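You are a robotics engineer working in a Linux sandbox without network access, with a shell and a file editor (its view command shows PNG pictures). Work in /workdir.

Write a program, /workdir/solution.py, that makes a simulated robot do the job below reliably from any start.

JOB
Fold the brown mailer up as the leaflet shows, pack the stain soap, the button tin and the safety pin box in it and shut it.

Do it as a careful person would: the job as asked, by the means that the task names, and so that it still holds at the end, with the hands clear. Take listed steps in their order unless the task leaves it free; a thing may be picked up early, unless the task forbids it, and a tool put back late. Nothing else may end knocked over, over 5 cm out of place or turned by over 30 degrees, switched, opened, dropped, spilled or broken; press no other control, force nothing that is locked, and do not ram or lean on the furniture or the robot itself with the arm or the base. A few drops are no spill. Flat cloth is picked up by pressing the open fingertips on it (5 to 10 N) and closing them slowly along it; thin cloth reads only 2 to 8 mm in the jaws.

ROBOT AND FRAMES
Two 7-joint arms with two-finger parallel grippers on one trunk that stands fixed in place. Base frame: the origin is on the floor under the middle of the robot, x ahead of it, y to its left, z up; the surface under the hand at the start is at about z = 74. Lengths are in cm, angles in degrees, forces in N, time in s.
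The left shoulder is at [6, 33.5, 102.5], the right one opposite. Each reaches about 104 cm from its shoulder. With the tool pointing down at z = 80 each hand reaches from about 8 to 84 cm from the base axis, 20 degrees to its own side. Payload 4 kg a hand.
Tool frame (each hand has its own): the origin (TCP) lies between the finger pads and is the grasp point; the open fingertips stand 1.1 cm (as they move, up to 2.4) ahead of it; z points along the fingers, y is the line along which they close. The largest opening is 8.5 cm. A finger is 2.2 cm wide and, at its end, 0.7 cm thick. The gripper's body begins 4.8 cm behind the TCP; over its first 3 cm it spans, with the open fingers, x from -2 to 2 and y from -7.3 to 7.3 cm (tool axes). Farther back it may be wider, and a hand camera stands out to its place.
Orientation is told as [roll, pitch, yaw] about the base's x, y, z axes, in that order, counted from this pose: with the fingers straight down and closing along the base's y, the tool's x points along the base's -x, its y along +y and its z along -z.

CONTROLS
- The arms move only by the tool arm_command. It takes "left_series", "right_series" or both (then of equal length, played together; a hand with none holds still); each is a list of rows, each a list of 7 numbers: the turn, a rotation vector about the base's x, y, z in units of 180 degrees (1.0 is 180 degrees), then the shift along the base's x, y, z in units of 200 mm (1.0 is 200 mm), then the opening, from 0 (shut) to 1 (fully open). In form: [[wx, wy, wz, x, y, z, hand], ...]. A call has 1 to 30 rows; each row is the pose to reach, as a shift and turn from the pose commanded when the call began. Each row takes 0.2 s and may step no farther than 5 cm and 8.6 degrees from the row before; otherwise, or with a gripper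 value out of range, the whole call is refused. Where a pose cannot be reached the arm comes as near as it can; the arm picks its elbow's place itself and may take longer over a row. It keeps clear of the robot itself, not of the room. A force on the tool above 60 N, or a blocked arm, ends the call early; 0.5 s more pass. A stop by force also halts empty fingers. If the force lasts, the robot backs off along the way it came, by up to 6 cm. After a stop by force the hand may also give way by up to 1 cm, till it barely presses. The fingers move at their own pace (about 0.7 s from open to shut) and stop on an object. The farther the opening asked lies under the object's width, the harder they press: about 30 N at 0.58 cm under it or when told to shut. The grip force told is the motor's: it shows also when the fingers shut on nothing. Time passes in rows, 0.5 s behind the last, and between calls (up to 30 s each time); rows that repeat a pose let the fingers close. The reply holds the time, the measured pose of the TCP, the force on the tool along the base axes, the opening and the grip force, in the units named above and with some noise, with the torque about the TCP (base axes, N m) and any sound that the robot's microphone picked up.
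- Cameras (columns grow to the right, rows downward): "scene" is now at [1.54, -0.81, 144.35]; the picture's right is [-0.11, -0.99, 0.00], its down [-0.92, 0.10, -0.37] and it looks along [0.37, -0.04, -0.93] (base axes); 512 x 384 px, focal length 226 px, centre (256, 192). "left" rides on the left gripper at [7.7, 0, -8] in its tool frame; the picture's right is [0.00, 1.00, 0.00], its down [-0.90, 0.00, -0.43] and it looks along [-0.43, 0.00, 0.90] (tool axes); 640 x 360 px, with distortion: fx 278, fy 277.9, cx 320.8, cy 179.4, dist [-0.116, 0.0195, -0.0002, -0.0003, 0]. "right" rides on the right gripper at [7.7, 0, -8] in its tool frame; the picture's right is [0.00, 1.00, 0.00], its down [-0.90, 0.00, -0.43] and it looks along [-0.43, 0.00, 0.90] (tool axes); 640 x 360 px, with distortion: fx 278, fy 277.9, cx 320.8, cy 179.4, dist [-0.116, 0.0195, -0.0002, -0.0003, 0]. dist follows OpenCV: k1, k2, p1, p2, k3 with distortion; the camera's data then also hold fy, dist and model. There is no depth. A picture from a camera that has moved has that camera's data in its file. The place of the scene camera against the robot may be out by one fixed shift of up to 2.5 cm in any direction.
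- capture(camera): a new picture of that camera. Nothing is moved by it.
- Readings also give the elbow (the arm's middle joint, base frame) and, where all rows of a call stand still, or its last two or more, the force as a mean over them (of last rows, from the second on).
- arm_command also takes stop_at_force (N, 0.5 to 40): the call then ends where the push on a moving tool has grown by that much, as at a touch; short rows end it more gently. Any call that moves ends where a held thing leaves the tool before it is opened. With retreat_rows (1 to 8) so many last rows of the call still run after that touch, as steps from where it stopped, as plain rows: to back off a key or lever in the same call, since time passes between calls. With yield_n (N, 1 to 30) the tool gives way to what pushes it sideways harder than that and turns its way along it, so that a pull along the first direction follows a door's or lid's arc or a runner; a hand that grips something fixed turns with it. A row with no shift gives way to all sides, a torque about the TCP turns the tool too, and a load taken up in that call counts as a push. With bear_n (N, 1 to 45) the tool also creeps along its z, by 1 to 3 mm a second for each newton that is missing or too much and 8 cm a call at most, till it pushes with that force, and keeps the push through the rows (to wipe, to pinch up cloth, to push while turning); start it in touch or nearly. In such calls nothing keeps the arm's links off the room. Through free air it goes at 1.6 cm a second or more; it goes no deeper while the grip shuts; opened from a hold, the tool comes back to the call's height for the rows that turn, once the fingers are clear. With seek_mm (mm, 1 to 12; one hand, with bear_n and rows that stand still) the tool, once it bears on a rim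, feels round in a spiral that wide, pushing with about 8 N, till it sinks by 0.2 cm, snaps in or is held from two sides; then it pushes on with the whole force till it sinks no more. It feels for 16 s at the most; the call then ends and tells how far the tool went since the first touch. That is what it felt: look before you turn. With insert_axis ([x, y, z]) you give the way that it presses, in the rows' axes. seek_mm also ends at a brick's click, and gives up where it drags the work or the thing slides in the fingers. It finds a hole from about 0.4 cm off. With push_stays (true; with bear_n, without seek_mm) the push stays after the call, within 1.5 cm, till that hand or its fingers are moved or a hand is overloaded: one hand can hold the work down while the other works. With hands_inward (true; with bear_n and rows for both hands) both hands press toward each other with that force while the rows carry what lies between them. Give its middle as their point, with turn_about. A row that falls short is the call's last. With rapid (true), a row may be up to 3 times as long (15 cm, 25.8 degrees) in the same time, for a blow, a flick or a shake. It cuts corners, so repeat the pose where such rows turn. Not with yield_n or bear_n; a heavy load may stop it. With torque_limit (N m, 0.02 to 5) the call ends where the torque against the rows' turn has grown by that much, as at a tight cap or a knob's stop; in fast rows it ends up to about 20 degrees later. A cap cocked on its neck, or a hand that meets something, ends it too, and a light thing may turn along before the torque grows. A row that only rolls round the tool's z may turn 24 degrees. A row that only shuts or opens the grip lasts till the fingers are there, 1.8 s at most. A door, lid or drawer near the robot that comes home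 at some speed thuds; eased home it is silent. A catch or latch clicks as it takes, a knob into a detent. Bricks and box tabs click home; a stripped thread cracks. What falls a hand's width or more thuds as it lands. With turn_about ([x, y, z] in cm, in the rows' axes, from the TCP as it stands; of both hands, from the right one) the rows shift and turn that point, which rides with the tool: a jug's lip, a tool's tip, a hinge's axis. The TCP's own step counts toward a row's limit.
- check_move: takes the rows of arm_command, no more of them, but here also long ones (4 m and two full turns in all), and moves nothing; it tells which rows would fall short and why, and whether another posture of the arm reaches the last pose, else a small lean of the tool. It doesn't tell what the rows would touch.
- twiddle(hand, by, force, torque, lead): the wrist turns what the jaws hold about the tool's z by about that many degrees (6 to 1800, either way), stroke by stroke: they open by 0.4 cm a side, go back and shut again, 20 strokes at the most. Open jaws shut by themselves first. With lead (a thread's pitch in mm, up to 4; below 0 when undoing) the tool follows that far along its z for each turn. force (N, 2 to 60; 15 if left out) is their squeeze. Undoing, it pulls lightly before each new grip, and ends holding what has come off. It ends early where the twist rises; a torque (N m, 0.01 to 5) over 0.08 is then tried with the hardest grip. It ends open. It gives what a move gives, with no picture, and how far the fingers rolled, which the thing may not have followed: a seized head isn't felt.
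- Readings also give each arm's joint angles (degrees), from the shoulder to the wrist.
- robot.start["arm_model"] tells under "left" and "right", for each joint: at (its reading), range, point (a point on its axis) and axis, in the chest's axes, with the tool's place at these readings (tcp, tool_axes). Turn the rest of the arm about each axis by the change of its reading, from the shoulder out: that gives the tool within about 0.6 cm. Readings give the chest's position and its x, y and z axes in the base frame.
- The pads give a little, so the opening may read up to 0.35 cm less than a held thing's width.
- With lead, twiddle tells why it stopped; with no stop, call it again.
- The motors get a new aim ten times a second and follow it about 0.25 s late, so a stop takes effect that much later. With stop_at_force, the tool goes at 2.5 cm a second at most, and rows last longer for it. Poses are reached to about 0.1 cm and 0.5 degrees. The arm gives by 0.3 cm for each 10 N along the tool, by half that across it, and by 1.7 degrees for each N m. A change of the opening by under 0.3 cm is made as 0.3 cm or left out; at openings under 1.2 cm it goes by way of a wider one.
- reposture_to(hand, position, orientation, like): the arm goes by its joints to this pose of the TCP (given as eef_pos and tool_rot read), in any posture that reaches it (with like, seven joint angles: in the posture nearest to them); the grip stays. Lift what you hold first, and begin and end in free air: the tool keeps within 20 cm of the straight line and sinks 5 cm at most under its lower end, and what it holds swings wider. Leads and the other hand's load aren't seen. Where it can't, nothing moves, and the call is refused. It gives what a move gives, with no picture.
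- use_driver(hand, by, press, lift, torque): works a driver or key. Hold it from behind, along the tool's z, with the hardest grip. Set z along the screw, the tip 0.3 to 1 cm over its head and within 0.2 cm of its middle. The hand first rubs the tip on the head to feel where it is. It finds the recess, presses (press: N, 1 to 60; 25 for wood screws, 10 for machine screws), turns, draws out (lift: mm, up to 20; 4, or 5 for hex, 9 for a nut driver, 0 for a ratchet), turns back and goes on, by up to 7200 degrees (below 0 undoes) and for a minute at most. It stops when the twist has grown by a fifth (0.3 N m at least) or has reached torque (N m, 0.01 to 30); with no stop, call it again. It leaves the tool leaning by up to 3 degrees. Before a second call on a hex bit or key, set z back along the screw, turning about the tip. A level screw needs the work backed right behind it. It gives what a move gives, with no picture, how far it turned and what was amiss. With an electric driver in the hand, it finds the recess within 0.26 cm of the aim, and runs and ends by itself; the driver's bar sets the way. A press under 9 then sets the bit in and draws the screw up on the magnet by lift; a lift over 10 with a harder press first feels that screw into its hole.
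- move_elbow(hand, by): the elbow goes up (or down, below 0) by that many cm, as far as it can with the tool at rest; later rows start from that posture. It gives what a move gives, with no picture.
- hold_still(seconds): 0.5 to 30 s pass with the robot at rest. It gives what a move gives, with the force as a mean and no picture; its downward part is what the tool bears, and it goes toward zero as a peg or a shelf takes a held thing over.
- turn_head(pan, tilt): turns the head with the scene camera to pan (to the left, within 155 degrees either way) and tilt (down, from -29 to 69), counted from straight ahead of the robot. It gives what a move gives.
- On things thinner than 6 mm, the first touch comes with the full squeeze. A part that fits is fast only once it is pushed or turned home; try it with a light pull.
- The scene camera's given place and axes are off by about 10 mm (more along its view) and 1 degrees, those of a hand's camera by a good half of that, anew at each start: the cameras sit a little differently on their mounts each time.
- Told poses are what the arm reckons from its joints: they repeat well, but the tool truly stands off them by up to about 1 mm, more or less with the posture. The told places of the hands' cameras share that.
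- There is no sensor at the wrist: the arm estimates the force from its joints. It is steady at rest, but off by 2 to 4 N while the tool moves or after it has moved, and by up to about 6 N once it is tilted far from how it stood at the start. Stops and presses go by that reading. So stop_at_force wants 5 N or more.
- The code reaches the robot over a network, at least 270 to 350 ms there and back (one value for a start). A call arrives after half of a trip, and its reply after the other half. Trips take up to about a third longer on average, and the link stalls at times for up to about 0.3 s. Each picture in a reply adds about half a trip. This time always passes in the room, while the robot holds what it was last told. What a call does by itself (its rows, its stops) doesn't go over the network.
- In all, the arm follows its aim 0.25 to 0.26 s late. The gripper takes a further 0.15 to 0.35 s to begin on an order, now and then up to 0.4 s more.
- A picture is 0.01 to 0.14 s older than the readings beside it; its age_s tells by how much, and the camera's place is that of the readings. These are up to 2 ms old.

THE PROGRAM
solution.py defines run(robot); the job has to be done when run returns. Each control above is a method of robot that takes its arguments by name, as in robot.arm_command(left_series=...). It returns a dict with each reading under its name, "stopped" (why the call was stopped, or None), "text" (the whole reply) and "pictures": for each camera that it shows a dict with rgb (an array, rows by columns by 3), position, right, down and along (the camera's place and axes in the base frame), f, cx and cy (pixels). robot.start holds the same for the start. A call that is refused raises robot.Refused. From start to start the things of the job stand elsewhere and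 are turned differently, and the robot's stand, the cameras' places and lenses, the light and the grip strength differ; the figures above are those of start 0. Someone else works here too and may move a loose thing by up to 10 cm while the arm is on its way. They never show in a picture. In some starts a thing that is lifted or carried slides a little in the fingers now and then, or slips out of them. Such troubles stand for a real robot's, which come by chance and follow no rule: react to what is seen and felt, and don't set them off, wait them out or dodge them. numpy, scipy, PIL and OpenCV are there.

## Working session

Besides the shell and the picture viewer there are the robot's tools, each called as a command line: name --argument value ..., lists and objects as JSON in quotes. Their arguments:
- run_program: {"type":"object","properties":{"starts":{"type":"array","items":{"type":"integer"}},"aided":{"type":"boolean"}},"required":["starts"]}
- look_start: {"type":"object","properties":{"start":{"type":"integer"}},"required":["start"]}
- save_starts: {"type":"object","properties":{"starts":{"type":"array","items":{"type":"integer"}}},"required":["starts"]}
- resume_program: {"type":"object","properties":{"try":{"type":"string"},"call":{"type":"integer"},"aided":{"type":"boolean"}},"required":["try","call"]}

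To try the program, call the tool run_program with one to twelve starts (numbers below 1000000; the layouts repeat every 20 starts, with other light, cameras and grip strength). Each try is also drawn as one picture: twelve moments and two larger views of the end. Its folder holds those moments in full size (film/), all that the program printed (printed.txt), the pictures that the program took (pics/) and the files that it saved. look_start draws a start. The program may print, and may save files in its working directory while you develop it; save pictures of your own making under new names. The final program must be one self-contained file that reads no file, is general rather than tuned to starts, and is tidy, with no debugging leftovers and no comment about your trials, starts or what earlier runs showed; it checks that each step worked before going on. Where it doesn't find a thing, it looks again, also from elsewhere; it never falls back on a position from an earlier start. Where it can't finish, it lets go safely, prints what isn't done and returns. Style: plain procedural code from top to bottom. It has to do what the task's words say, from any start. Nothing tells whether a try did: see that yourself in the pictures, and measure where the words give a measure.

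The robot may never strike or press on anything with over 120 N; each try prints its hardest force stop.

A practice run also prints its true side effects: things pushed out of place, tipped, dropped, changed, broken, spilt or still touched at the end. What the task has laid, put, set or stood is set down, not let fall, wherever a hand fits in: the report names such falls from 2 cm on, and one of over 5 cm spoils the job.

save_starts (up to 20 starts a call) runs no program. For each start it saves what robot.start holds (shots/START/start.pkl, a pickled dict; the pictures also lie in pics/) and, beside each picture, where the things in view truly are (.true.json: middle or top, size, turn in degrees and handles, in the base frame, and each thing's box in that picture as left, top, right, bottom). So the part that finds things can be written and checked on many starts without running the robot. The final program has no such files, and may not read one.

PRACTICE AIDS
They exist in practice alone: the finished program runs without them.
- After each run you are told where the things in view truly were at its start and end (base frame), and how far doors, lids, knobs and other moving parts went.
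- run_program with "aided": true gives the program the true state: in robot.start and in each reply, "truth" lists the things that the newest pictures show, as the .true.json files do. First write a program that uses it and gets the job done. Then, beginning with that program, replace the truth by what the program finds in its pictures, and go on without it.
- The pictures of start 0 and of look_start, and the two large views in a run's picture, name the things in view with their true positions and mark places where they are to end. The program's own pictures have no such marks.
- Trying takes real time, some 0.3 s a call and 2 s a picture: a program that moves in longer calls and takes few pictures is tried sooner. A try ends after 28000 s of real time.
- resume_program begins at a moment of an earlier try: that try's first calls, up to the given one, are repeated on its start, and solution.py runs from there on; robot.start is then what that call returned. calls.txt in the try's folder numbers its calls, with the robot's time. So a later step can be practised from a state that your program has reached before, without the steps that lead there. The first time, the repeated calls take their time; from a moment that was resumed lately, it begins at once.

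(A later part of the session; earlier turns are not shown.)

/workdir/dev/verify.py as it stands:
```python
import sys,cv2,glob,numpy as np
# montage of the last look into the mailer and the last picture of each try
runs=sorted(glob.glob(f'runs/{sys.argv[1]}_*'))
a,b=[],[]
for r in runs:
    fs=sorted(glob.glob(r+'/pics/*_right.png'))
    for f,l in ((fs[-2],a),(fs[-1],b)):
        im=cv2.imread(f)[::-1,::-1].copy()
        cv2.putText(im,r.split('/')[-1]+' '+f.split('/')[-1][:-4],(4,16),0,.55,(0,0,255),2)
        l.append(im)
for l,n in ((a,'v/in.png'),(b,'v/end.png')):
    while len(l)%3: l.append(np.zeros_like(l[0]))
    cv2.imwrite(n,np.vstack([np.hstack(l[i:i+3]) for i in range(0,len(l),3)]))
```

run_program --starts '[140,141,142,143,144,145,146,147,148,149]'

```text
start 140: the program ran to its end; ended at 1315 s after 480 calls; force stops 0; side effects: none; picture: runs/100_start140/film.png
truly, at the start (base frame, cm): brown mailer middle [33.7, 11.9, 74.1], turned -116.0 degrees; stain soap middle [37.2, -19.4, 75.7], turned -80.0 degrees; brown mailer inside top [34.1, 11.7, 74.3], turned -116.0 degrees; button tin middle [28.2, -20.4, 75.7], turned -84.0 degrees; safety pin box middle [45.6, -18.4, 75.7], turned -89.0 degrees; goods board middle [37.2, -19.4, 74.4], turned -84.0 degrees; brown mailer left back ear middle [46.5, 18.5, 74.1], turned to 0.0 degrees (shut 90.0, open 0.0); brown mailer left outer wall middle [39.2, 23.1, 74.1], turned to -0.0 degrees (shut 90.0, open 0.0); brown mailer back wall middle [41.7, 8.0, 74.1], turned to -0.0 degrees (shut 90.0, open 0.0); brown mailer left wall top middle [40.7, 26.3, 74.1], turned to 0.0 degrees (shut 90.0, open 0.0); brown mailer left lid wing middle [54.0, 13.7, 74.1], turned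 to 0.0 degrees (shut 90.0, open 0.0); brown mailer left inner wall middle [42.2, 29.4, 74.1], turned to 0.0 degrees (shut 90.0, open 0.0); brown mailer lid middle [49.4, 4.3, 74.1], turned to -0.0 degrees (shut 90.0, open 0.0); brown mailer left front ear middle [30.9, 26.0, 74.1], turned to -0.0 degrees (shut 90.0, open 0.0); brown mailer front wall middle [25.8, 15.7, 74.1], turned to 0.0 degrees (shut 90.0, open 0.0); brown mailer right lid wing middle [44.9, -5.2, 74.1], turned to 0.0 degrees (shut 90.0, open 0.0)
truly, at the end (base frame, cm): brown mailer right wall top middle [39.6, 1.0, 80.5], turned to 88.0 degrees (shut 90.0, open 0.0); brown mailer left wall top middle [39.7, 19.0, 80.5], turned to 90.3 degrees (shut 90.0, open 0.0); brown mailer right outer wall middle [39.6, 0.7, 77.3], turned to 89.6 degrees (shut 90.0, open 0.0); brown mailer right lid wing middle [39.7, 1.8, 77.9], turned to 89.0 degrees (shut 90.0, open 0.0); brown mailer left outer wall middle [39.7, 19.4, 77.3], turned to 89.6 degrees (shut 90.0, open 0.0); brown mailer right inner wall middle [39.6, 1.4, 77.4], turned to 91.4 degrees (shut 90.0, open 0.0); brown mailer left lid wing middle [39.8, 18.2, 77.9], turned to 89.7 degrees (shut 90.0, open 0.0); goods board middle [37.2, -19.4, 74.4], turned -84.0 degrees; brown mailer left inner wall middle [39.7, 18.6, 77.3], turned to 89.1 degrees (shut 90.0, open 0.0); brown mailer lid middle [39.7, 10.0, 80.3], turned to 90.8 degrees (shut 90.0, open 0.0); brown mailer back wall middle [45.3, 10.0, 77.3], turned to 91.2 degrees (shut 90.0, open 0.0); brown mailer tuck flap middle [34.3, 10.0, 77.3], turned to 88.8 degrees (shut 90.0, open 0.0); brown mailer front wall middle [34.0, 10.0, 77.3], turned to 89.2 degrees (shut 90.0, open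 0.0); mailer leaflet middle [62.3, 53.5, 88.3], turned -90.0 degrees; orange t-shirt middle [37.1, 67.6, 77.7], its own corners (two of the hem, then the upper outer ends) [[37.5, 59.7, 74.6], [36.7, 66.9, 74.6], [46.9, 72.5, 74.6], [29.4, 62.1, 74.6]], the middle of its top edge [39.4, 76.0, 75.0], 20% lying open; dryer basket middle [38.0, 67.3, 78.5], turned 0.0 degrees
truly, parts that move: brown mailer left back ear turns from 90 (shut) to 0 (open) degrees: 0 at the start, -0.9 to 146.9 on the way, 89.5 at the end; brown mailer left outer wall turns from 90 (shut) to 0 (open) degrees: -0 at the start, -0.1 to 90.4 on the way, 89.6 at the end; brown mailer back wall turns from 90 (shut) to 0 (open) degrees: -0 at the start, -0 to 134.8 on the way, 91.2 at the end; brown mailer left wall top turns from 90 (shut) to 0 (open) degrees: 0 at the start, 0 to 99.4 on the way, 90.3 at the end; brown mailer left lid wing turns from 90 (shut) to 0 (open) degrees: 0 at the start, 0 to 151.1 on the way, 89.7 at the end; brown mailer left inner wall turns from 90 (shut) to 0 (open) degrees: 0 at the start, -0.1 to 99.3 on the way, 89.1 at the end; brown mailer lid turns from 90 (shut) to 0 (open) degrees: -0 at the start, -36.3 to 90.9 on the way, 90.8 at the end; brown mailer left front ear turns from 90 (shut) to 0 (open) degrees: -0 at the start, -4.5 to 146.7 on the way, 89.5 at the end

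start 141: the program ran to its end; ended at 1353 s after 476 calls; force stops 0; side effects: none; picture: runs/100_start141/film.png
truly, at the start (base frame, cm): brown mailer middle [36.4, 20.8, 74.1], turned -105.0 degrees; stain soap middle [42.1, -16.6, 75.7], turned -78.0 degrees; brown mailer inside top [36.8, 20.7, 74.3], turned -105.0 degrees; button tin middle [33.2, -17.9, 75.7], turned -82.0 degrees; safety pin box middle [50.6, -15.5, 75.7], turned -87.0 degrees; brown mailer left back ear middle [47.8, 29.6, 74.1], turned to 0.0 degrees (shut 90.0, open 0.0); brown mailer back wall middle [44.9, 18.5, 74.1], turned to -0.0 degrees (shut 90.0, open 0.0); brown mailer left lid wing middle [56.0, 26.3, 74.1], turned to 0.0 degrees (shut 90.0, open 0.0); brown mailer lid middle [53.2, 16.2, 74.1], turned to -0.0 degrees (shut 90.0, open 0.0); brown mailer left outer wall middle [39.7, 32.8, 74.1], turned to -0.0 degrees (shut 90.0, open 0.0); brown mailer left wall top middle [40.6, 36.2, 74.1], turned to 0.0 degrees (shut 90.0, open 0.0); brown mailer tuck flap middle [61.2, 14.0, 74.1], turned to -0.0 degrees (shut 90.0, open 0.0); brown mailer left inner wall middle [41.5, 39.5, 74.1], turned to 0.0 degrees (shut 90.0, open 0.0); brown mailer right lid wing middle [50.5, 6.0, 74.1], turned to 0.0 degrees (shut 90.0, open 0.0); brown mailer right back ear middle [41.7, 7.4, 74.1], turned to 0.0 degrees (shut 90.0, open 0.0); goods board middle [42.1, -16.6, 74.4], turned -82.0 degrees
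truly, at the end (base frame, cm): brown mailer left wall top middle [42.8, 18.9, 80.5], turned to 89.0 degrees (shut 90.0, open 0.0); brown mailer right wall top middle [42.7, 0.8, 80.5], turned to 85.3 degrees (shut 90.0, open 0.0); goods board middle [42.1, -16.6, 74.4], turned -82.0 degrees; brown mailer left outer wall middle [42.8, 19.2, 77.3], turned to 89.6 degrees (shut 90.0, open 0.0); brown mailer right outer wall middle [42.7, 0.5, 77.3], turned to 89.6 degrees (shut 90.0, open 0.0); brown mailer left lid wing middle [42.9, 18.1, 78.0], turned to 89.6 degrees (shut 90.0, open 0.0); brown mailer right lid wing middle [42.8, 1.6, 78.0], turned to 89.0 degrees (shut 90.0, open 0.0); brown mailer left inner wall middle [42.8, 18.5, 77.4], turned to 90.3 degrees (shut 90.0, open 0.0); brown mailer right inner wall middle [42.7, 1.2, 77.4], turned to 94.0 degrees (shut 90.0, open 0.0); brown mailer lid middle [42.8, 9.9, 80.3], turned to 90.7 degrees (shut 90.0, open 0.0); brown mailer tuck flap middle [37.4, 9.9, 77.3], turned to 88.9 degrees (shut 90.0, open 0.0); brown mailer back wall middle [48.4, 9.8, 77.3], turned to 91.0 degrees (shut 90.0, open 0.0); brown mailer front wall middle [37.1, 9.9, 77.3], turned to 89.4 degrees (shut 90.0, open 0.0); mailer leaflet middle [67.5, 59.0, 88.3], turned -90.0 degrees; orange t-shirt middle [42.1, 72.6, 77.7], its own corners (two of the hem, then the upper outer ends) [[42.6, 64.7, 74.6], [41.7, 71.9, 74.6], [51.9, 77.5, 74.6], [34.4, 67.1, 74.6]], the middle of its top edge [44.4, 81.0, 75.0], 20% lying open
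truly, parts that move: brown mailer left back ear turns from 90 (shut) to 0 (open) degrees: 0 at the start, -3.2 to 145.9 on the way, 89.5 at the end; brown mailer back wall turns from 90 (shut) to 0 (open) degrees: -0 at the start, -0 to 136.2 on the way, 91 at the end; brown mailer left lid wing turns from 90 (shut) to 0 (open) degrees: 0 at the start, 0 to 150.9 on the way, 89.6 at the end; brown mailer lid turns from 90 (shut) to 0 (open) degrees: -0 at the start, -37.5 to 90.7 on the way, 90.7 at the end; brown mailer left outer wall turns from 90 (shut) to 0 (open) degrees: -0 at the start, -0.1 to 90.4 on the way, 89.6 at the end; brown mailer left wall top turns from 90 (shut) to 0 (open) degrees: 0 at the start, 0 to 99.4 on the way, 89 at the end; brown mailer tuck flap turns from 90 (shut) to 0 (open) degrees: -0 at the start, -0 to 141.7 on the way, 88.9 at the end; brown mailer left inner wall turns from 90 (shut) to 0 (open) degrees: 0 at the start, -0.1 to 108.2 on the way, 90.3 at the end
lifting the lid: the tuck is not in the fingers

start 142: the program ran to its end; ended at 1311 s after 499 calls; force stops 0; side effects: none; picture: runs/100_start142/film.png
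truly, at the start (base frame, cm): brown mailer middle [46.0, 11.9, 74.1], turned -116.0 degrees; stain soap middle [47.5, -25.9, 75.7], turned -120.0 degrees; brown mailer inside top [46.4, 11.8, 74.3], turned -116.0 degrees; button tin middle [40.1, -20.8, 75.7], turned -124.0 degrees; safety pin box middle [54.6, -30.7, 75.7], turned -129.0 degrees; goods board middle [47.5, -25.9, 74.4], turned -124.0 degrees; brown mailer back wall middle [53.9, 8.0, 74.1], turned to -0.0 degrees (shut 90.0, open 0.0); brown mailer right outer wall middle [40.5, 0.7, 74.1], turned to -0.0 degrees (shut 90.0, open 0.0); brown mailer front wall middle [38.2, 15.8, 74.1], turned to 0.0 degrees (shut 90.0, open 0.0); brown mailer right back ear middle [48.7, -2.2, 74.1], turned to 0.0 degrees (shut 90.0, open 0.0); brown mailer right front ear middle [33.2, 5.5, 74.1], turned to -0.0 degrees (shut 90.0, open 0.0); brown mailer right wall top middle [38.9, -2.4, 74.1], turned to 0.0 degrees (shut 90.0, open 0.0); brown mailer right inner wall middle [37.4, -5.5, 74.1], turned to 0.0 degrees (shut 90.0, open 0.0); brown mailer left outer wall middle [51.6, 23.1, 74.1], turned to -0.0 degrees (shut 90.0, open 0.0); brown mailer lid middle [61.7, 4.2, 74.1], turned to -0.0 degrees (shut 90.0, open 0.0); brown mailer left back ear middle [58.9, 18.4, 74.1], turned to 0.0 degrees (shut 90.0, open 0.0)
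truly, at the end (base frame, cm): brown mailer left wall top middle [43.2, 18.7, 80.5], turned to 89.5 degrees (shut 90.0, open 0.0); brown mailer right wall top middle [42.6, 0.6, 80.5], turned to 86.8 degrees (shut 90.0, open 0.0); brown mailer left outer wall middle [43.2, 19.0, 77.3], turned to 89.6 degrees (shut 90.0, open 0.0); brown mailer right outer wall middle [42.6, 0.3, 77.3], turned to 89.6 degrees (shut 90.0, open 0.0); brown mailer left lid wing middle [43.2, 17.9, 77.9], turned to 89.0 degrees (shut 90.0, open 0.0); brown mailer right lid wing middle [42.7, 1.4, 77.9], turned to 89.0 degrees (shut 90.0, open 0.0); brown mailer left inner wall middle [43.2, 18.3, 77.4], turned to 89.8 degrees (shut 90.0, open 0.0); brown mailer right inner wall middle [42.6, 1.0, 77.4], turned to 92.5 degrees (shut 90.0, open 0.0); goods board middle [47.5, -25.9, 74.4], turned -124.0 degrees; brown mailer lid middle [42.9, 9.7, 80.3], turned to 90.8 degrees (shut 90.0, open 0.0); brown mailer back wall middle [48.5, 9.5, 77.3], turned to 91.0 degrees (shut 90.0, open 0.0); brown mailer front wall middle [37.2, 9.9, 77.3], turned to 89.3 degrees (shut 90.0, open 0.0); mailer leaflet middle [67.5, 49.0, 88.3], turned -90.0 degrees; orange t-shirt middle [42.1, 62.6, 77.7], its own corners (two of the hem, then the upper outer ends) [[42.5, 54.7, 74.6], [41.7, 61.9, 74.6], [51.9, 67.5, 74.6], [34.4, 57.1, 74.6]], the middle of its top edge [44.4, 71.0, 75.0], 20% lying open; dryer basket middle [43.0, 62.3, 78.5], turned 0.0 degrees
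truly, parts that move: brown mailer back wall turns from 90 (shut) to 0 (open) degrees: -0 at the start, -0 to 136.7 on the way, 91 at the end; brown mailer right outer wall turns from 90 (shut) to 0 (open) degrees: -0 at the start, -0.1 to 90.4 on the way, 89.6 at the end; brown mailer front wall turns from 90 (shut) to 0 (open) degrees: 0 at the start, 0 to 136.2 on the way, 89.3 at the end; brown mailer right back ear turns from 90 (shut) to 0 (open) degrees: 0 at the start, -4 to 146.4 on the way, 89.5 at the end; brown mailer right front ear turns from 90 (shut) to 0 (open) degrees: -0 at the start, -3.2 to 147 on the way, 89.5 at the end; brown mailer right wall top turns from 90 (shut) to 0 (open) degrees: 0 at the start, 0 to 98.5 on the way, 86.8 at the end; brown mailer right inner wall turns from 90 (shut) to 0 (open) degrees: 0 at the start, 0 to 109.9 on the way, 92.5 at the end; brown mailer left outer wall turns from 90 (shut) to 0 (open) degrees: -0 at the start, -0.1 to 90.4 on the way, 89.6 at the end
packing the stain soap: stopped in row 5 (right hand): the held thing left the tool; the commanded pose is now the measured one

start 143: the program ran to its end; ended at 1231 s after 448 calls; force stops 0; side effects: none; picture: runs/100_start143/film.png
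truly, at the start (base frame, cm): brown mailer middle [34.6, 15.7, 74.1], turned -92.0 degrees; stain soap middle [51.9, -18.0, 75.7], turned 92.0 degrees; brown mailer inside top [35.0, 15.7, 74.3], turned -92.0 degrees; button tin middle [60.9, -18.4, 75.7], turned 88.0 degrees; safety pin box middle [43.4, -17.7, 75.7], turned 83.0 degrees; goods board middle [51.9, -18.0, 74.4], turned 88.0 degrees; brown mailer back wall middle [43.4, 15.4, 74.1], turned to -0.0 degrees (shut 90.0, open 0.0); brown mailer lid middle [52.0, 15.1, 74.1], turned to -0.0 degrees (shut 90.0, open 0.0); brown mailer left back ear middle [43.6, 26.9, 74.1], turned to 0.0 degrees (shut 90.0, open 0.0); brown mailer right back ear middle [42.8, 3.9, 74.1], turned to 0.0 degrees (shut 90.0, open 0.0); brown mailer left lid wing middle [52.4, 25.6, 74.1], turned to 0.0 degrees (shut 90.0, open 0.0); brown mailer right inner wall middle [33.9, -3.7, 74.1], turned to 0.0 degrees (shut 90.0, open 0.0); brown mailer left outer wall middle [35.0, 28.2, 74.1], turned to -0.0 degrees (shut 90.0, open 0.0); brown mailer right lid wing middle [51.7, 4.6, 74.1], turned to 0.0 degrees (shut 90.0, open 0.0); brown mailer right outer wall middle [34.2, 3.2, 74.1], turned to -0.0 degrees (shut 90.0, open 0.0); brown mailer left wall top middle [35.1, 31.7, 74.1], turned to 0.0 degrees (shut 90.0, open 0.0)
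truly, at the end (base frame, cm): brown mailer right wall top middle [42.7, 0.9, 80.5], turned to 84.4 degrees (shut 90.0, open 0.0); brown mailer left wall top middle [43.1, 18.9, 80.5], turned to 89.6 degrees (shut 90.0, open 0.0); brown mailer right outer wall middle [42.7, 0.5, 77.3], turned to 89.6 degrees (shut 90.0, open 0.0); brown mailer left outer wall middle [43.1, 19.2, 77.3], turned to 89.6 degrees (shut 90.0, open 0.0); brown mailer right lid wing middle [42.8, 1.7, 77.9], turned to 89.1 degrees (shut 90.0, open 0.0); brown mailer left lid wing middle [43.2, 18.1, 77.9], turned to 89.0 degrees (shut 90.0, open 0.0); brown mailer right inner wall middle [42.7, 1.3, 77.4], turned to 94.9 degrees (shut 90.0, open 0.0); brown mailer left inner wall middle [43.1, 18.5, 77.4], turned to 89.7 degrees (shut 90.0, open 0.0); goods board middle [51.9, -18.0, 74.4], turned 88.0 degrees; brown mailer lid middle [42.9, 9.9, 80.2], turned to 91.1 degrees (shut 90.0, open 0.0); brown mailer front wall middle [37.2, 10.0, 77.3], turned to 89.2 degrees (shut 90.0, open 0.0); brown mailer back wall middle [48.5, 9.8, 77.3], turned to 91.2 degrees (shut 90.0, open 0.0); mailer leaflet middle [67.5, 54.0, 88.3], turned -90.0 degrees; orange t-shirt middle [42.1, 67.6, 77.7], its own corners (two of the hem, then the upper outer ends) [[42.5, 59.7, 74.6], [41.7, 66.9, 74.6], [51.9, 72.5, 74.6], [34.4, 62.1, 74.6]], the middle of its top edge [44.4, 76.0, 75.0], 20% lying open; dryer basket middle [43.0, 67.3, 78.5], turned 0.0 degrees
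truly, parts that move: brown mailer back wall turns from 90 (shut) to 0 (open) degrees: -0 at the start, -0 to 136 on the way, 91.2 at the end; brown mailer lid turns from 90 (shut) to 0 (open) degrees: -0 at the start, -37.4 to 91.2 on the way, 91.1 at the end; brown mailer left back ear turns from 90 (shut) to 0 (open) degrees: 0 at the start, -2.8 to 148.4 on the way, 89.5 at the end; brown mailer right back ear turns from 90 (shut) to 0 (open) degrees: 0 at the start, -2.8 to 143.9 on the way, 89.5 at the end; brown mailer left lid wing turns from 90 (shut) to 0 (open) degrees: 0 at the start, 0 to 147.6 on the way, 89 at the end; brown mailer right inner wall turns from 90 (shut) to 0 (open) degrees: 0 at the start, 0 to 109.7 on the way, 94.9 at the end; brown mailer left outer wall turns from 90 (shut) to 0 (open) degrees: -0 at the start, -0.1 to 90.4 on the way, 89.6 at the end; brown mailer right lid wing turns from 90 (shut) to 0 (open) degrees: 0 at the start, -32.1 to 149 on the way, 89.1 at the end

start 144: the program ran to its end; ended at 1257 s after 467 calls; force stops 0; side effects: none; picture: runs/100_start144/film.png
truly, at the start (base frame, cm): brown mailer middle [40.2, 17.8, 74.1], turned -91.0 degrees; stain soap middle [49.2, -19.0, 75.7], turned -93.0 degrees; brown mailer inside top [40.6, 17.8, 74.3], turned -91.0 degrees; button tin middle [40.3, -17.9, 75.7], turned -97.0 degrees; safety pin box middle [57.6, -19.9, 75.7], turned -102.0 degrees; brown mailer left back ear middle [49.2, 29.1, 74.1], turned to 0.0 degrees (shut 90.0, open 0.0); brown mailer back wall middle [49.0, 17.6, 74.1], turned to -0.0 degrees (shut 90.0, open 0.0); brown mailer left outer wall middle [40.5, 30.3, 74.1], turned to -0.0 degrees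 (shut 90.0, open 0.0); brown mailer left lid wing middle [57.9, 27.9, 74.1], turned to 0.0 degrees (shut 90.0, open 0.0); brown mailer left wall top middle [40.6, 33.8, 74.1], turned to 0.0 degrees (shut 90.0, open 0.0); brown mailer lid middle [57.6, 17.4, 74.1], turned to -0.0 degrees (shut 90.0, open 0.0); brown mailer left inner wall middle [40.7, 37.2, 74.1], turned to 0.0 degrees (shut 90.0, open 0.0); brown mailer left front ear middle [31.8, 29.5, 74.1], turned to -0.0 degrees (shut 90.0, open 0.0); goods board middle [49.2, -19.0, 74.4], turned -97.0 degrees; brown mailer front wall middle [31.4, 18.0, 74.1], turned to 0.0 degrees (shut 90.0, open 0.0); brown mailer right back ear middle [48.6, 6.1, 74.1], turned to 0.0 degrees (shut 90.0, open 0.0)
truly, at the end (base frame, cm): brown mailer right wall top middle [40.3, 1.0, 80.5], turned to 85.1 degrees (shut 90.0, open 0.0); brown mailer left wall top middle [40.4, 19.1, 80.5], turned to 89.6 degrees (shut 90.0, open 0.0); brown mailer right outer wall middle [40.3, 0.7, 77.3], turned to 89.6 degrees (shut 90.0, open 0.0); brown mailer left outer wall middle [40.4, 19.4, 77.3], turned to 89.6 degrees (shut 90.0, open 0.0); brown mailer right lid wing middle [40.4, 1.8, 77.9], turned to 89.1 degrees (shut 90.0, open 0.0); brown mailer left lid wing middle [40.4, 18.3, 77.9], turned to 89.1 degrees (shut 90.0, open 0.0); brown mailer right inner wall middle [40.3, 1.4, 77.4], turned to 94.2 degrees (shut 90.0, open 0.0); brown mailer left inner wall middle [40.4, 18.7, 77.4], turned to 89.7 degrees (shut 90.0, open 0.0); goods board middle [49.2, -19.0, 74.4], turned -97.0 degrees; brown mailer lid middle [40.4, 10.1, 80.2], turned to 91.0 degrees (shut 90.0, open 0.0); brown mailer back wall middle [45.9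, 10.1, 77.3], turned to 91.2 degrees (shut 90.0, open 0.0); brown mailer front wall middle [34.6, 10.1, 77.3], turned to 89.2 degrees (shut 90.0, open 0.0); mailer leaflet middle [62.5, 54.0, 88.3], turned -90.0 degrees; orange t-shirt middle [37.1, 67.6, 77.7], its own corners (two of the hem, then the upper outer ends) [[37.5, 59.7, 74.6], [36.7, 66.9, 74.6], [46.9, 72.5, 74.6], [29.4, 62.1, 74.6]], the middle of its top edge [39.4, 76.0, 75.0], 20% lying open; dryer basket middle [38.0, 67.3, 78.5], turned 0.0 degrees
truly, parts that move: brown mailer left back ear turns from 90 (shut) to 0 (open) degrees: 0 at the start, -0.8 to 146.5 on the way, 89.5 at the end; brown mailer back wall turns from 90 (shut) to 0 (open) degrees: -0 at the start, -0 to 134.7 on the way, 91.2 at the end; brown mailer left outer wall turns from 90 (shut) to 0 (open) degrees: -0 at the start, -0.1 to 90.4 on the way, 89.6 at the end; brown mailer left lid wing turns from 90 (shut) to 0 (open) degrees: 0 at the start, -0.1 to 150.3 on the way, 89.1 at the end; brown mailer left wall top turns from 90 (shut) to 0 (open) degrees: 0 at the start, 0 to 99.5 on the way, 89.6 at the end; brown mailer lid turns from 90 (shut) to 0 (open) degrees: -0 at the start, -36 to 91 on the way, 91 at the end; brown mailer left inner wall turns from 90 (shut) to 0 (open) degrees: 0 at the start, 0 to 109.4 on the way, 89.7 at the end; brown mailer left front ear turns from 90 (shut) to 0 (open) degrees: -0 at the start, -3.3 to 146.8 on the way, 89.5 at the end

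start 145: the program ran to its end; ended at 1307 s after 486 calls; force stops 0; side effects: none; picture: runs/100_start145/film.png
truly, at the start (base frame, cm): brown mailer middle [37.0, 12.6, 74.1], turned -113.0 degrees; stain soap middle [47.7, -18.2, 75.7], turned -99.0 degrees; brown mailer inside top [37.4, 12.4, 74.3], turned -113.0 degrees; button tin middle [38.9, -16.3, 75.7], turned -103.0 degrees; safety pin box middle [56.0, -20.1, 75.7], turned -108.0 degrees; brown mailer left back ear middle [49.5, 19.8, 74.1], turned to 0.0 degrees (shut 90.0, open 0.0); brown mailer left lid wing middle [57.2, 15.5, 74.1], turned to 0.0 degrees (shut 90.0, open 0.0); brown mailer left outer wall middle [41.9, 24.1, 74.1], turned to -0.0 degrees (shut 90.0, open 0.0); brown mailer left wall top middle [43.2, 27.3, 74.1], turned to 0.0 degrees (shut 90.0, open 0.0); brown mailer back wall middle [45.2, 9.1, 74.1], turned to -0.0 degrees (shut 90.0, open 0.0); brown mailer left inner wall middle [44.6, 30.5, 74.1], turned to 0.0 degrees (shut 90.0, open 0.0); brown mailer lid middle [53.1, 5.8, 74.1], turned to -0.0 degrees (shut 90.0, open 0.0); goods board middle [47.7, -18.2, 74.4], turned -103.0 degrees; brown mailer left front ear middle [33.5, 26.5, 74.1], turned to -0.0 degrees (shut 90.0, open 0.0); brown mailer tuck flap middle [60.8, 2.6, 74.1], turned to -0.0 degrees (shut 90.0, open 0.0); brown mailer front wall middle [29.0, 16.0, 74.1], turned to 0.0 degrees (shut 90.0, open 0.0)
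truly, at the end (base frame, cm): brown mailer right wall top middle [43.1, 1.1, 80.5], turned to 87.2 degrees (shut 90.0, open 0.0); brown mailer left wall top middle [42.7, 19.1, 80.5], turned to 89.4 degrees (shut 90.0, open 0.0); brown mailer left outer wall middle [42.7, 19.4, 77.3], turned to 89.6 degrees (shut 90.0, open 0.0); brown mailer right outer wall middle [43.1, 0.7, 77.3], turned to 89.6 degrees (shut 90.0, open 0.0); brown mailer left lid wing middle [42.8, 18.3, 77.9], turned to 89.1 degrees (shut 90.0, open 0.0); brown mailer right lid wing middle [43.2, 1.9, 77.9], turned to 89.0 degrees (shut 90.0, open 0.0); goods board middle [47.7, -18.2, 74.4], turned -103.0 degrees; brown mailer right inner wall middle [43.1, 1.5, 77.4], turned to 92.2 degrees (shut 90.0, open 0.0); brown mailer left inner wall middle [42.7, 18.7, 77.4], turned to 90.0 degrees (shut 90.0, open 0.0); brown mailer lid middle [42.9, 10.1, 80.3], turned to 90.8 degrees (shut 90.0, open 0.0); brown mailer back wall middle [48.5, 10.2, 77.3], turned to 91.2 degrees (shut 90.0, open 0.0); brown mailer tuck flap middle [37.5, 10.0, 77.3], turned to 88.9 degrees (shut 90.0, open 0.0); brown mailer front wall middle [37.2, 10.0, 77.3], turned to 89.2 degrees (shut 90.0, open 0.0); mailer leaflet middle [67.5, 55.3, 88.3], turned -90.0 degrees; orange t-shirt middle [42.1, 67.6, 77.7], its own corners (two of the hem, then the upper outer ends) [[42.5, 59.7, 74.6], [41.7, 66.9, 74.6], [51.9, 72.5, 74.6], [34.4, 62.1, 74.6]], the middle of its top edge [44.4, 76.0, 75.0], 20% lying open; dryer basket middle [43.0, 67.3, 78.5], turned 0.0 degrees
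truly, parts that move: brown mailer left back ear turns from 90 (shut) to 0 (open) degrees: 0 at the start, -2.9 to 146.7 on the way, 89.5 at the end; brown mailer left lid wing turns from 90 (shut) to 0 (open) degrees: 0 at the start, 0 to 150.1 on the way, 89.1 at the end; brown mailer left outer wall turns from 90 (shut) to 0 (open) degrees: -0 at the start, -0.1 to 90.4 on the way, 89.6 at the end; brown mailer left wall top turns from 90 (shut) to 0 (open) degrees: 0 at the start, 0 to 99.2 on the way, 89.4 at the end; brown mailer back wall turns from 90 (shut) to 0 (open) degrees: -0 at the start, -0 to 136 on the way, 91.2 at the end; brown mailer left inner wall turns from 90 (shut) to 0 (open) degrees: 0 at the start, -0.1 to 109.4 on the way, 90 at the end; brown mailer lid turns from 90 (shut) to 0 (open) degrees: -0 at the start, -37.3 to 90.8 on the way, 90.8 at the end; brown mailer left front ear turns from 90 (shut) to 0 (open) degrees: -0 at the start, -4.3 to 147.1 on the way, 89.5 at the end
packing the stain soap: stopped in row 16 (right hand): the held thing left the tool; the commanded pose is now the measured one

start 146: the program ran to its end; ended at 1358 s after 505 calls; force stops 0; side effects: none; picture: runs/100_start146/film.png
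truly, at the start (base frame, cm): brown mailer middle [44.3, 23.7, 74.2], turned -120.0 degrees; stain soap middle [42.0, -6.6, 75.8], turned 100.0 degrees; brown mailer inside top [44.6, 23.5, 74.3], turned -120.0 degrees; button tin middle [50.9, -5.7, 75.8], turned 96.0 degrees; safety pin box middle [33.5, -7.5, 75.8], turned 91.0 degrees; brown mailer left back ear middle [57.6, 29.3, 74.2], turned to -0.0 degrees (shut 90.0, open 0.0); brown mailer left outer wall middle [50.6, 34.5, 74.2], turned to -0.0 degrees (shut 90.0, open 0.0); brown mailer left wall top middle [52.3, 37.5, 74.2], turned to 0.0 degrees (shut 90.0, open 0.0); brown mailer back wall middle [51.9, 19.2, 74.2], turned to -0.0 degrees (shut 90.0, open 0.0); brown mailer left inner wall middle [54.0, 40.4, 74.2], turned to 0.0 degrees (shut 90.0, open 0.0); brown mailer left lid wing middle [64.7, 24.0, 74.2], turned to -0.0 degrees (shut 90.0, open 0.0); brown mailer left front ear middle [42.6, 37.9, 74.2], turned to -0.0 degrees (shut 90.0, open 0.0); goods board middle [42.0, -6.6, 74.5], turned 96.0 degrees; brown mailer lid middle [59.4, 14.9, 74.2], turned to -0.0 degrees (shut 90.0, open 0.0); brown mailer front wall middle [36.7, 28.1, 74.2], turned to 0.0 degrees (shut 90.0, open 0.0); brown mailer right back ear middle [46.0, 9.4, 74.2], turned to -0.0 degrees (shut 90.0, open 0.0)
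truly, at the end (base frame, cm): brown mailer right wall top middle [43.2, 7.3, 80.5], turned to 85.7 degrees (shut 90.0, open 0.0); brown mailer left wall top middle [43.4, 25.4, 80.5], turned to 89.3 degrees (shut 90.0, open 0.0); goods board middle [41.9, -6.5, 74.4], turned 97.0 degrees; brown mailer right outer wall middle [43.2, 7.0, 77.3], turned to 89.6 degrees (shut 90.0, open 0.0); brown mailer right lid wing middle [43.3, 8.1, 78.0], turned to 89.0 degrees (shut 90.0, open 0.0); brown mailer left outer wall middle [43.4, 25.7, 77.3], turned to 89.6 degrees (shut 90.0, open 0.0); brown mailer right inner wall middle [43.2, 7.7, 77.4], turned to 93.6 degrees (shut 90.0, open 0.0); brown mailer left lid wing middle [43.4, 24.5, 78.0], turned to 91.0 degrees (shut 90.0, open 0.0); brown mailer left inner wall middle [43.4, 25.0, 77.4], turned to 90.0 degrees (shut 90.0, open 0.0); brown mailer lid middle [43.3, 16.3, 80.4], turned to 89.7 degrees (shut 90.0, open 0.0); brown mailer tuck flap middle [37.9, 16.4, 77.5], turned to 89.9 degrees (shut 90.0, open 0.0); brown mailer back wall middle [48.9, 16.3, 77.3], turned to 91.2 degrees (shut 90.0, open 0.0); brown mailer front wall middle [37.6, 16.4, 77.3], turned to 89.2 degrees (shut 90.0, open 0.0); mailer leaflet middle [67.5, 64.0, 88.3], turned -90.0 degrees; orange t-shirt middle [42.1, 77.6, 77.7], its own corners (two of the hem, then the upper outer ends) [[42.6, 69.7, 74.6], [41.7, 76.9, 74.6], [51.9, 82.5, 74.6], [34.4, 72.1, 74.6]], the middle of its top edge [44.4, 86.0, 75.0], 20% lying open; dryer basket middle [43.0, 77.3, 78.5], turned 0.0 degrees
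truly, parts that move: brown mailer left back ear turns from 90 (shut) to 0 (open) degrees: -0 at the start, -1.4 to 148 on the way, 89.5 at the end; brown mailer left outer wall turns from 90 (shut) to 0 (open) degrees: -0 at the start, -0.1 to 90.4 on the way, 89.6 at the end; brown mailer left wall top turns from 90 (shut) to 0 (open) degrees: 0 at the start, 0 to 99.5 on the way, 89.3 at the end; brown mailer back wall turns from 90 (shut) to 0 (open) degrees: -0 at the start, -0 to 135.1 on the way, 91.2 at the end; brown mailer left inner wall turns from 90 (shut) to 0 (open) degrees: 0 at the start, 0 to 108.5 on the way, 90 at the end; brown mailer left lid wing turns from 90 (shut) to 0 (open) degrees: -0 at the start, -0.2 to 154.2 on the way, 91 at the end; brown mailer left front ear turns from 90 (shut) to 0 (open) degrees: -0 at the start, -2.7 to 146.1 on the way, 89.5 at the end; brown mailer lid turns from 90 (shut) to 0 (open) degrees: -0 at the start, -36 to 89.8 on the way, 89.7 at the end
packing the button tin: stopped in row 14 (right hand): the held thing left the tool; the commanded pose is now the measured one

start 147: the program ran to its end; ended at 1249 s after 452 calls; force stops 0; side effects: none; picture: runs/100_start147/film.png
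truly, at the start (base frame, cm): brown mailer middle [38.9, 4.3, 74.1], turned -113.0 degrees; stain soap middle [40.6, -32.3, 75.7], turned 13.0 degrees; brown mailer inside top [39.2, 4.1, 74.3], turned -113.0 degrees; button tin middle [42.0, -41.2, 75.7], turned 9.0 degrees; safety pin box middle [39.3, -23.9, 75.7], turned 4.0 degrees; brown mailer back wall middle [47.0, 0.9, 74.1], turned to -0.0 degrees (shut 90.0, open 0.0); brown mailer left back ear middle [51.3, 11.6, 74.1], turned to 0.0 degrees (shut 90.0, open 0.0); brown mailer left outer wall middle [43.6, 15.8, 74.1], turned to -0.0 degrees (shut 90.0, open 0.0); brown mailer left wall top middle [45.0, 19.0, 74.1], turned to 0.0 degrees (shut 90.0, open 0.0); brown mailer lid middle [55.0, -2.4, 74.1], turned to -0.0 degrees (shut 90.0, open 0.0); brown mailer left lid wing middle [59.0, 7.3, 74.1], turned to 0.0 degrees (shut 90.0, open 0.0); brown mailer front wall middle [30.8, 7.6, 74.1], turned to 0.0 degrees (shut 90.0, open 0.0); brown mailer left front ear middle [35.3, 18.2, 74.1], turned to -0.0 degrees (shut 90.0, open 0.0); brown mailer left inner wall middle [46.3, 22.2, 74.1], turned to 0.0 degrees (shut 90.0, open 0.0); brown mailer right back ear middle [42.4, -9.7, 74.1], turned to 0.0 degrees (shut 90.0, open 0.0); goods board middle [40.6, -32.3, 74.4], turned 9.0 degrees
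truly, at the end (base frame, cm): brown mailer left wall top middle [42.6, 18.0, 80.5], turned to 89.0 degrees (shut 90.0, open 0.0); brown mailer right wall top middle [43.0, -0.1, 80.5], turned to 87.5 degrees (shut 90.0, open 0.0); brown mailer left outer wall middle [42.6, 18.3, 77.3], turned to 89.6 degrees (shut 90.0, open 0.0); brown mailer right outer wall middle [43.0, -0.4, 77.3], turned to 89.6 degrees (shut 90.0, open 0.0); brown mailer left lid wing middle [42.7, 17.2, 78.0], turned to 89.0 degrees (shut 90.0, open 0.0); brown mailer right lid wing middle [43.0, 0.7, 78.0], turned to 89.0 degrees (shut 90.0, open 0.0); brown mailer left inner wall middle [42.6, 17.6, 77.4], turned to 90.4 degrees (shut 90.0, open 0.0); brown mailer right inner wall middle [43.0, 0.3, 77.4], turned to 91.9 degrees (shut 90.0, open 0.0); brown mailer lid middle [42.8, 8.9, 80.3], turned to 90.5 degrees (shut 90.0, open 0.0); goods board middle [40.6, -32.3, 74.4], turned 9.0 degrees; brown mailer back wall middle [48.4, 9.1, 77.3], turned to 91.2 degrees (shut 90.0, open 0.0); brown mailer front wall middle [37.1, 8.8, 77.3], turned to 89.2 degrees (shut 90.0, open 0.0); mailer leaflet middle [67.5, 44.0, 88.3], turned -90.0 degrees; orange t-shirt middle [42.1, 57.6, 77.7], its own corners (two of the hem, then the upper outer ends) [[42.5, 49.7, 74.6], [41.7, 56.9, 74.6], [51.9, 62.5, 74.6], [34.4, 52.1, 74.6]], the middle of its top edge [44.4, 66.0, 75.0], 20% lying open; dryer basket middle [43.0, 57.3, 78.5], turned 0.0 degrees
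truly, parts that move: brown mailer back wall turns from 90 (shut) to 0 (open) degrees: -0 at the start, -0 to 137.4 on the way, 91.2 at the end; brown mailer left back ear turns from 90 (shut) to 0 (open) degrees: 0 at the start, -5.3 to 143.6 on the way, 89.5 at the end; brown mailer left outer wall turns from 90 (shut) to 0 (open) degrees: -0 at the start, -0.1 to 90.4 on the way, 89.6 at the end; brown mailer left wall top turns from 90 (shut) to 0 (open) degrees: 0 at the start, 0 to 99.4 on the way, 89 at the end; brown mailer lid turns from 90 (shut) to 0 (open) degrees: -0 at the start, -38.4 to 90.6 on the way, 90.5 at the end; brown mailer left lid wing turns from 90 (shut) to 0 (open) degrees: 0 at the start, 0 to 149.5 on the way, 89 at the end; brown mailer front wall turns from 90 (shut) to 0 (open) degrees: 0 at the start, 0 to 136.7 on the way, 89.2 at the end; brown mailer left front ear turns from 90 (shut) to 0 (open) degrees: -0 at the start, -4 to 147.2 on the way, 89.5 at the end

start 148: the program ran to its end; ended at 1255 s after 456 calls; force stops 0; side effects: none; picture: runs/100_start148/film.png
truly, at the start (base frame, cm): brown mailer middle [34.5, 20.9, 74.1], turned -91.0 degrees; stain soap middle [46.8, -16.3, 75.7], turned 23.0 degrees; brown mailer inside top [34.9, 20.8, 74.3], turned -91.0 degrees; button tin middle [49.7, -24.8, 75.7], turned 19.0 degrees; safety pin box middle [44.0, -8.2, 75.7], turned 14.0 degrees; brown mailer left lid wing middle [52.1, 31.1, 74.1], turned to 0.0 degrees (shut 90.0, open 0.0); brown mailer lid middle [51.9, 20.6, 74.1], turned to -0.0 degrees (shut 90.0, open 0.0); brown mailer left back ear middle [43.3, 32.2, 74.1], turned to 0.0 degrees (shut 90.0, open 0.0); brown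 mailer tuck flap middle [60.2, 20.4, 74.1], turned to -0.0 degrees (shut 90.0, open 0.0); brown mailer back wall middle [43.3, 20.7, 74.1], turned to -0.0 degrees (shut 90.0, open 0.0); goods board middle [46.8, -16.3, 74.4], turned 19.0 degrees; brown mailer left outer wall middle [34.7, 33.4, 74.1], turned to -0.0 degrees (shut 90.0, open 0.0); brown mailer left wall top middle [34.7, 36.8, 74.1], turned to 0.0 degrees (shut 90.0, open 0.0); brown mailer right lid wing middle [51.8, 10.0, 74.1], turned to 0.0 degrees (shut 90.0, open 0.0); brown mailer left inner wall middle [34.8, 40.3, 74.1], turned to 0.0 degrees (shut 90.0, open 0.0); mailer leaflet middle [67.5, 59.0, 88.3], turned -90.0 degrees
truly, at the end (base frame, cm): brown mailer left wall top middle [42.8, 22.5, 80.5], turned to 89.4 degrees (shut 90.0, open 0.0); brown mailer right wall top middle [43.0, 4.5, 80.5], turned to 85.0 degrees (shut 90.0, open 0.0); brown mailer left outer wall middle [42.8, 22.9, 77.3], turned to 89.6 degrees (shut 90.0, open 0.0); brown mailer right outer wall middle [43.0, 4.2, 77.3], turned to 89.6 degrees (shut 90.0, open 0.0); brown mailer right lid wing middle [43.0, 5.3, 77.9], turned to 89.1 degrees (shut 90.0, open 0.0); brown mailer left lid wing middle [42.9, 21.6, 77.9], turned to 92.1 degrees (shut 90.0, open 0.0); brown mailer right inner wall middle [43.0, 4.9, 77.4], turned to 94.3 degrees (shut 90.0, open 0.0); brown mailer left inner wall middle [42.8, 22.1, 77.4], turned to 89.9 degrees (shut 90.0, open 0.0); goods board middle [46.8, -16.3, 74.4], turned 19.0 degrees; brown mailer lid middle [42.9, 13.5, 80.2], turned to 91.1 degrees (shut 90.0, open 0.0); brown mailer back wall middle [48.5, 13.6, 77.3], turned to 91.1 degrees (shut 90.0, open 0.0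); brown mailer front wall middle [37.2, 13.5, 77.3], turned to 89.3 degrees (shut 90.0, open 0.0); mailer leaflet middle [67.5, 59.0, 88.3], turned -90.0 degrees; orange t-shirt middle [42.1, 72.6, 77.7], its own corners (two of the hem, then the upper outer ends) [[42.6, 64.7, 74.6], [41.7, 71.9, 74.6], [51.9, 77.5, 74.6], [34.4, 67.1, 74.6]], the middle of its top edge [44.4, 81.0, 75.0], 20% lying open; dryer basket middle [43.0, 72.3, 78.5], turned 0.0 degrees
truly, parts that move: brown mailer left lid wing turns from 90 (shut) to 0 (open) degrees: 0 at the start, 0 to 154.9 on the way, 92.1 at the end; brown mailer lid turns from 90 (shut) to 0 (open) degrees: -0 at the start, -38.1 to 91.1 on the way, 91.1 at the end; brown mailer left back ear turns from 90 (shut) to 0 (open) degrees: 0 at the start, -4.4 to 146.3 on the way, 89.5 at the end; brown mailer tuck flap turns from 90 (shut) to 0 (open) degrees: -0 at the start, -0 to 141.2 on the way, 88.5 at the end; brown mailer back wall turns from 90 (shut) to 0 (open) degrees: -0 at the start, -0 to 137 on the way, 91.1 at the end; brown mailer left outer wall turns from 90 (shut) to 0 (open) degrees: -0 at the start, -0.1 to 90.4 on the way, 89.6 at the end; brown mailer left wall top turns from 90 (shut) to 0 (open) degrees: 0 at the start, 0 to 99.4 on the way, 89.4 at the end; brown mailer right lid wing turns from 90 (shut) to 0 (open) degrees: 0 at the start, -30.8 to 146.9 on the way, 89.1 at the end

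start 149: the program ran to its end; ended at 1378 s after 503 calls; force stops 0; side effects: none; picture: runs/100_start149/film.png
truly, at the start (base frame, cm): brown mailer middle [39.8, 9.0, 74.1], turned -106.0 degrees; stain soap middle [47.1, -29.6, 75.7], turned -117.0 degrees; brown mailer inside top [40.2, 8.9, 74.3], turned -106.0 degrees; button tin middle [39.4, -25.0, 75.7], turned -121.0 degrees; safety pin box middle [54.4, -33.9, 75.7], turned -126.0 degrees; goods board middle [47.1, -29.6, 74.4], turned -121.0 degrees; brown mailer back wall middle [48.3, 6.5, 74.1], turned to -0.0 degrees (shut 90.0, open 0.0); brown mailer left back ear middle [51.3, 17.6, 74.1], turned to 0.0 degrees (shut 90.0, open 0.0); brown mailer left outer wall middle [43.2, 21.0, 74.1], turned to -0.0 degrees (shut 90.0, open 0.0); brown mailer lid middle [56.6, 4.2, 74.1], turned to -0.0 degrees (shut 90.0, open 0.0); brown mailer front wall middle [31.4, 11.4, 74.1], turned to 0.0 degrees (shut 90.0, open 0.0); brown mailer right back ear middle [44.9, -4.5, 74.1], turned to 0.0 degrees (shut 90.0, open 0.0); brown mailer left wall top middle [44.2, 24.3, 74.1], turned to 0.0 degrees (shut 90.0, open 0.0); brown mailer left lid wing middle [59.5, 14.3, 74.1], turned to 0.0 degrees (shut 90.0, open 0.0); brown mailer right outer wall middle [36.3, -3.0, 74.1], turned to -0.0 degrees (shut 90.0, open 0.0); brown mailer left front ear middle [34.6, 22.4, 74.1], turned to -0.0 degrees (shut 90.0, open 0.0)
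truly, at the end (base frame, cm): brown mailer right wall top middle [43.5, 0.0, 80.5], turned to 85.0 degrees (shut 90.0, open 0.0); brown mailer left wall top middle [42.7, 18.0, 80.5], turned to 89.4 degrees (shut 90.0, open 0.0); brown mailer right outer wall middle [43.5, -0.4, 77.3], turned to 89.6 degrees (shut 90.0, open 0.0); brown mailer right lid wing middle [43.5, 0.8, 78.0], turned to 90.2 degrees (shut 90.0, open 0.0); brown mailer left outer wall middle [42.7, 18.3, 77.3], turned to 89.6 degrees (shut 90.0, open 0.0); brown mailer right inner wall middle [43.5, 0.3, 77.4], turned to 94.3 degrees (shut 90.0, open 0.0); brown mailer left lid wing middle [42.8, 17.2, 78.0], turned to 89.0 degrees (shut 90.0, open 0.0); brown mailer left inner wall middle [42.7, 17.6, 77.4], turned to 90.0 degrees (shut 90.0, open 0.0); brown mailer lid middle [43.1, 9.0, 80.3], turned to 90.1 degrees (shut 90.0, open 0.0); goods board middle [47.1, -29.6, 74.4], turned -121.0 degrees; brown mailer tuck flap middle [37.7, 8.7, 77.4], turned to 89.5 degrees (shut 90.0, open 0.0); brown mailer back wall middle [48.7, 9.2, 77.3], turned to 91.1 degrees (shut 90.0, open 0.0); brown mailer front wall middle [37.4, 8.7, 77.3], turned to 89.2 degrees (shut 90.0, open 0.0); mailer leaflet middle [67.5, 44.0, 88.3], turned -90.0 degrees; orange t-shirt middle [42.1, 57.6, 77.7], its own corners (two of the hem, then the upper outer ends) [[42.5, 49.7, 74.6], [41.7, 56.9, 74.6], [51.9, 62.5, 74.6], [34.4, 52.1, 74.6]], the middle of its top edge [44.4, 66.0, 75.0], 20% lying open; dryer basket middle [43.0, 57.3, 78.5], turned 0.0 degrees
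truly, parts that move: brown mailer back wall turns from 90 (shut) to 0 (open) degrees: -0 at the start, -0 to 135.4 on the way, 91.1 at the end; brown mailer left back ear turns from 90 (shut) to 0 (open) degrees: 0 at the start, -2 to 145 on the way, 89.5 at the end; brown mailer left outer wall turns from 90 (shut) to 0 (open) degrees: -0 at the start, -0.1 to 90.4 on the way, 89.6 at the end; brown mailer lid turns from 90 (shut) to 0 (open) degrees: -0 at the start, -36.7 to 90.2 on the way, 90.1 at the end; brown mailer front wall turns from 90 (shut) to 0 (open) degrees: 0 at the start, 0 to 136.7 on the way, 89.2 at the end; brown mailer right back ear turns from 90 (shut) to 0 (open) degrees: 0 at the start, -2 to 143.9 on the way, 89.5 at the end; brown mailer left wall top turns from 90 (shut) to 0 (open) degrees: 0 at the start, 0 to 99.3 on the way, 89.4 at the end; brown mailer left lid wing turns from 90 (shut) to 0 (open) degrees: 0 at the start, 0 to 146.4 on the way, 89 at the end
lifting the lid: the blank does not slide into place
```

```bash
cd /workdir; sed -i 's/((fs\[-2\],a),(fs\[-1\],b))/((fs[-3],a),(fs[-2],b))/' dev/verify.py; python3 dev/verify.py 100; ls runs/100_start149/pics | grep png | head -50 | tr '\n' ' '; echo; sed -n 1,110p runs/100_start149/calls.txt | cut -c1-150 | awk 'NR>28' | head -90
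```

```text
000_left.png 000_right.png 000_scene.png 009_left.png 011_left.png 014_left.png 016_left.png 021_right.png 023_right.png 026_right.png 028_right.png 044_left.png 045_right.png 056_left.png 057_right.png 068_left.png 069_right.png 079_left.png 080_right.png 091_left.png 092_right.png 099_left.png 100_right.png 142_left.png 143_right.png 153_left.png 154_right.png 171_left.png 172_right.png 194_left.png 195_right.png 205_left.png 206_right.png 223_left.png 224_right.png 247_left.png 248_right.png 270_left.png 271_right.png 294_left.png 295_right.png 320_left.png 321_right.png 339_left.png 340_right.png 363_left.png 364_right.png 394_left.png 395_right.png 415_left.png 
29 74.0 s arm_command
30 75.7 s arm_command
31 80.8 s arm_command
32 81.1 s capture
33 81.7 s capture
34 87.1 s arm_command
35 89.5 s arm_command
36 91.2 s arm_command
37 94.8 s arm_command
38 96.3 s arm_command
39 97.9 s arm_command
40 102.7 s arm_command
41 103.2 s capture
42 103.8 s capture
43 109.3 s arm_command
44 111.7 s arm_command
45 113.3 s arm_command
46 117.0 s arm_command
47 118.4 s arm_command
48 120.0 s arm_command
49 124.9 s arm_command
50 125.3 s capture
51 126.0 s capture
52 131.3 s arm_command
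53 133.6 s arm_command
54 135.2 s arm_command
55 139.0 s arm_command
56 140.4 s arm_command
57 142.2 s arm_command
58 147.2 s arm_command
59 147.5 s capture
60 148.1 s capture
61 153.4 s arm_command
62 155.0 s reposture_to
63 157.2 s arm_command
64 158.9 s arm_command
65 162.6 s arm_command
66 164.0 s arm_command
67 165.8 s arm_command
68 170.6 s arm_command
69 171.0 s capture
70 171.6 s capture
71 174.3 s arm_command
72 175.4 s arm_command
73 177.3 s arm_command
74 178.4 s arm_command
75 179.4 s arm_command
76 179.9 s capture
77 180.4 s capture
78 186.3 s arm_command
79 187.9 s reposture_to
80 190.5 s arm_command
81 193.2 s arm_command
82 195.0 s arm_command
83 196.9 s arm_command
84 199.3 s arm_command
85 201.4 s arm_command
86 202.4 s arm_command
87 204.4 s arm_command
88 209.1 s arm_command
89 216.0 s arm_command
90 217.1 s arm_command
91 219.9 s arm_command
92 221.2 s arm_command
93 222.6 s arm_command
94 227.1 s arm_command
95 228.9 s arm_command
96 230.1 s arm_command
97 231.4 s arm_command
98 235.0 s arm_command
99 242.1 s arm_command
100 243.6 s arm_command
101 245.4 s arm_command
102 252.3 s arm_command
103 253.5 s arm_command
104 254.8 s arm_command
105 257.2 s arm_command
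106 258.5 s arm_command
107 263.2 s arm_command
108 264.6 s arm_command
109 265.6 s arm_command
110 272.5 s arm_command
```

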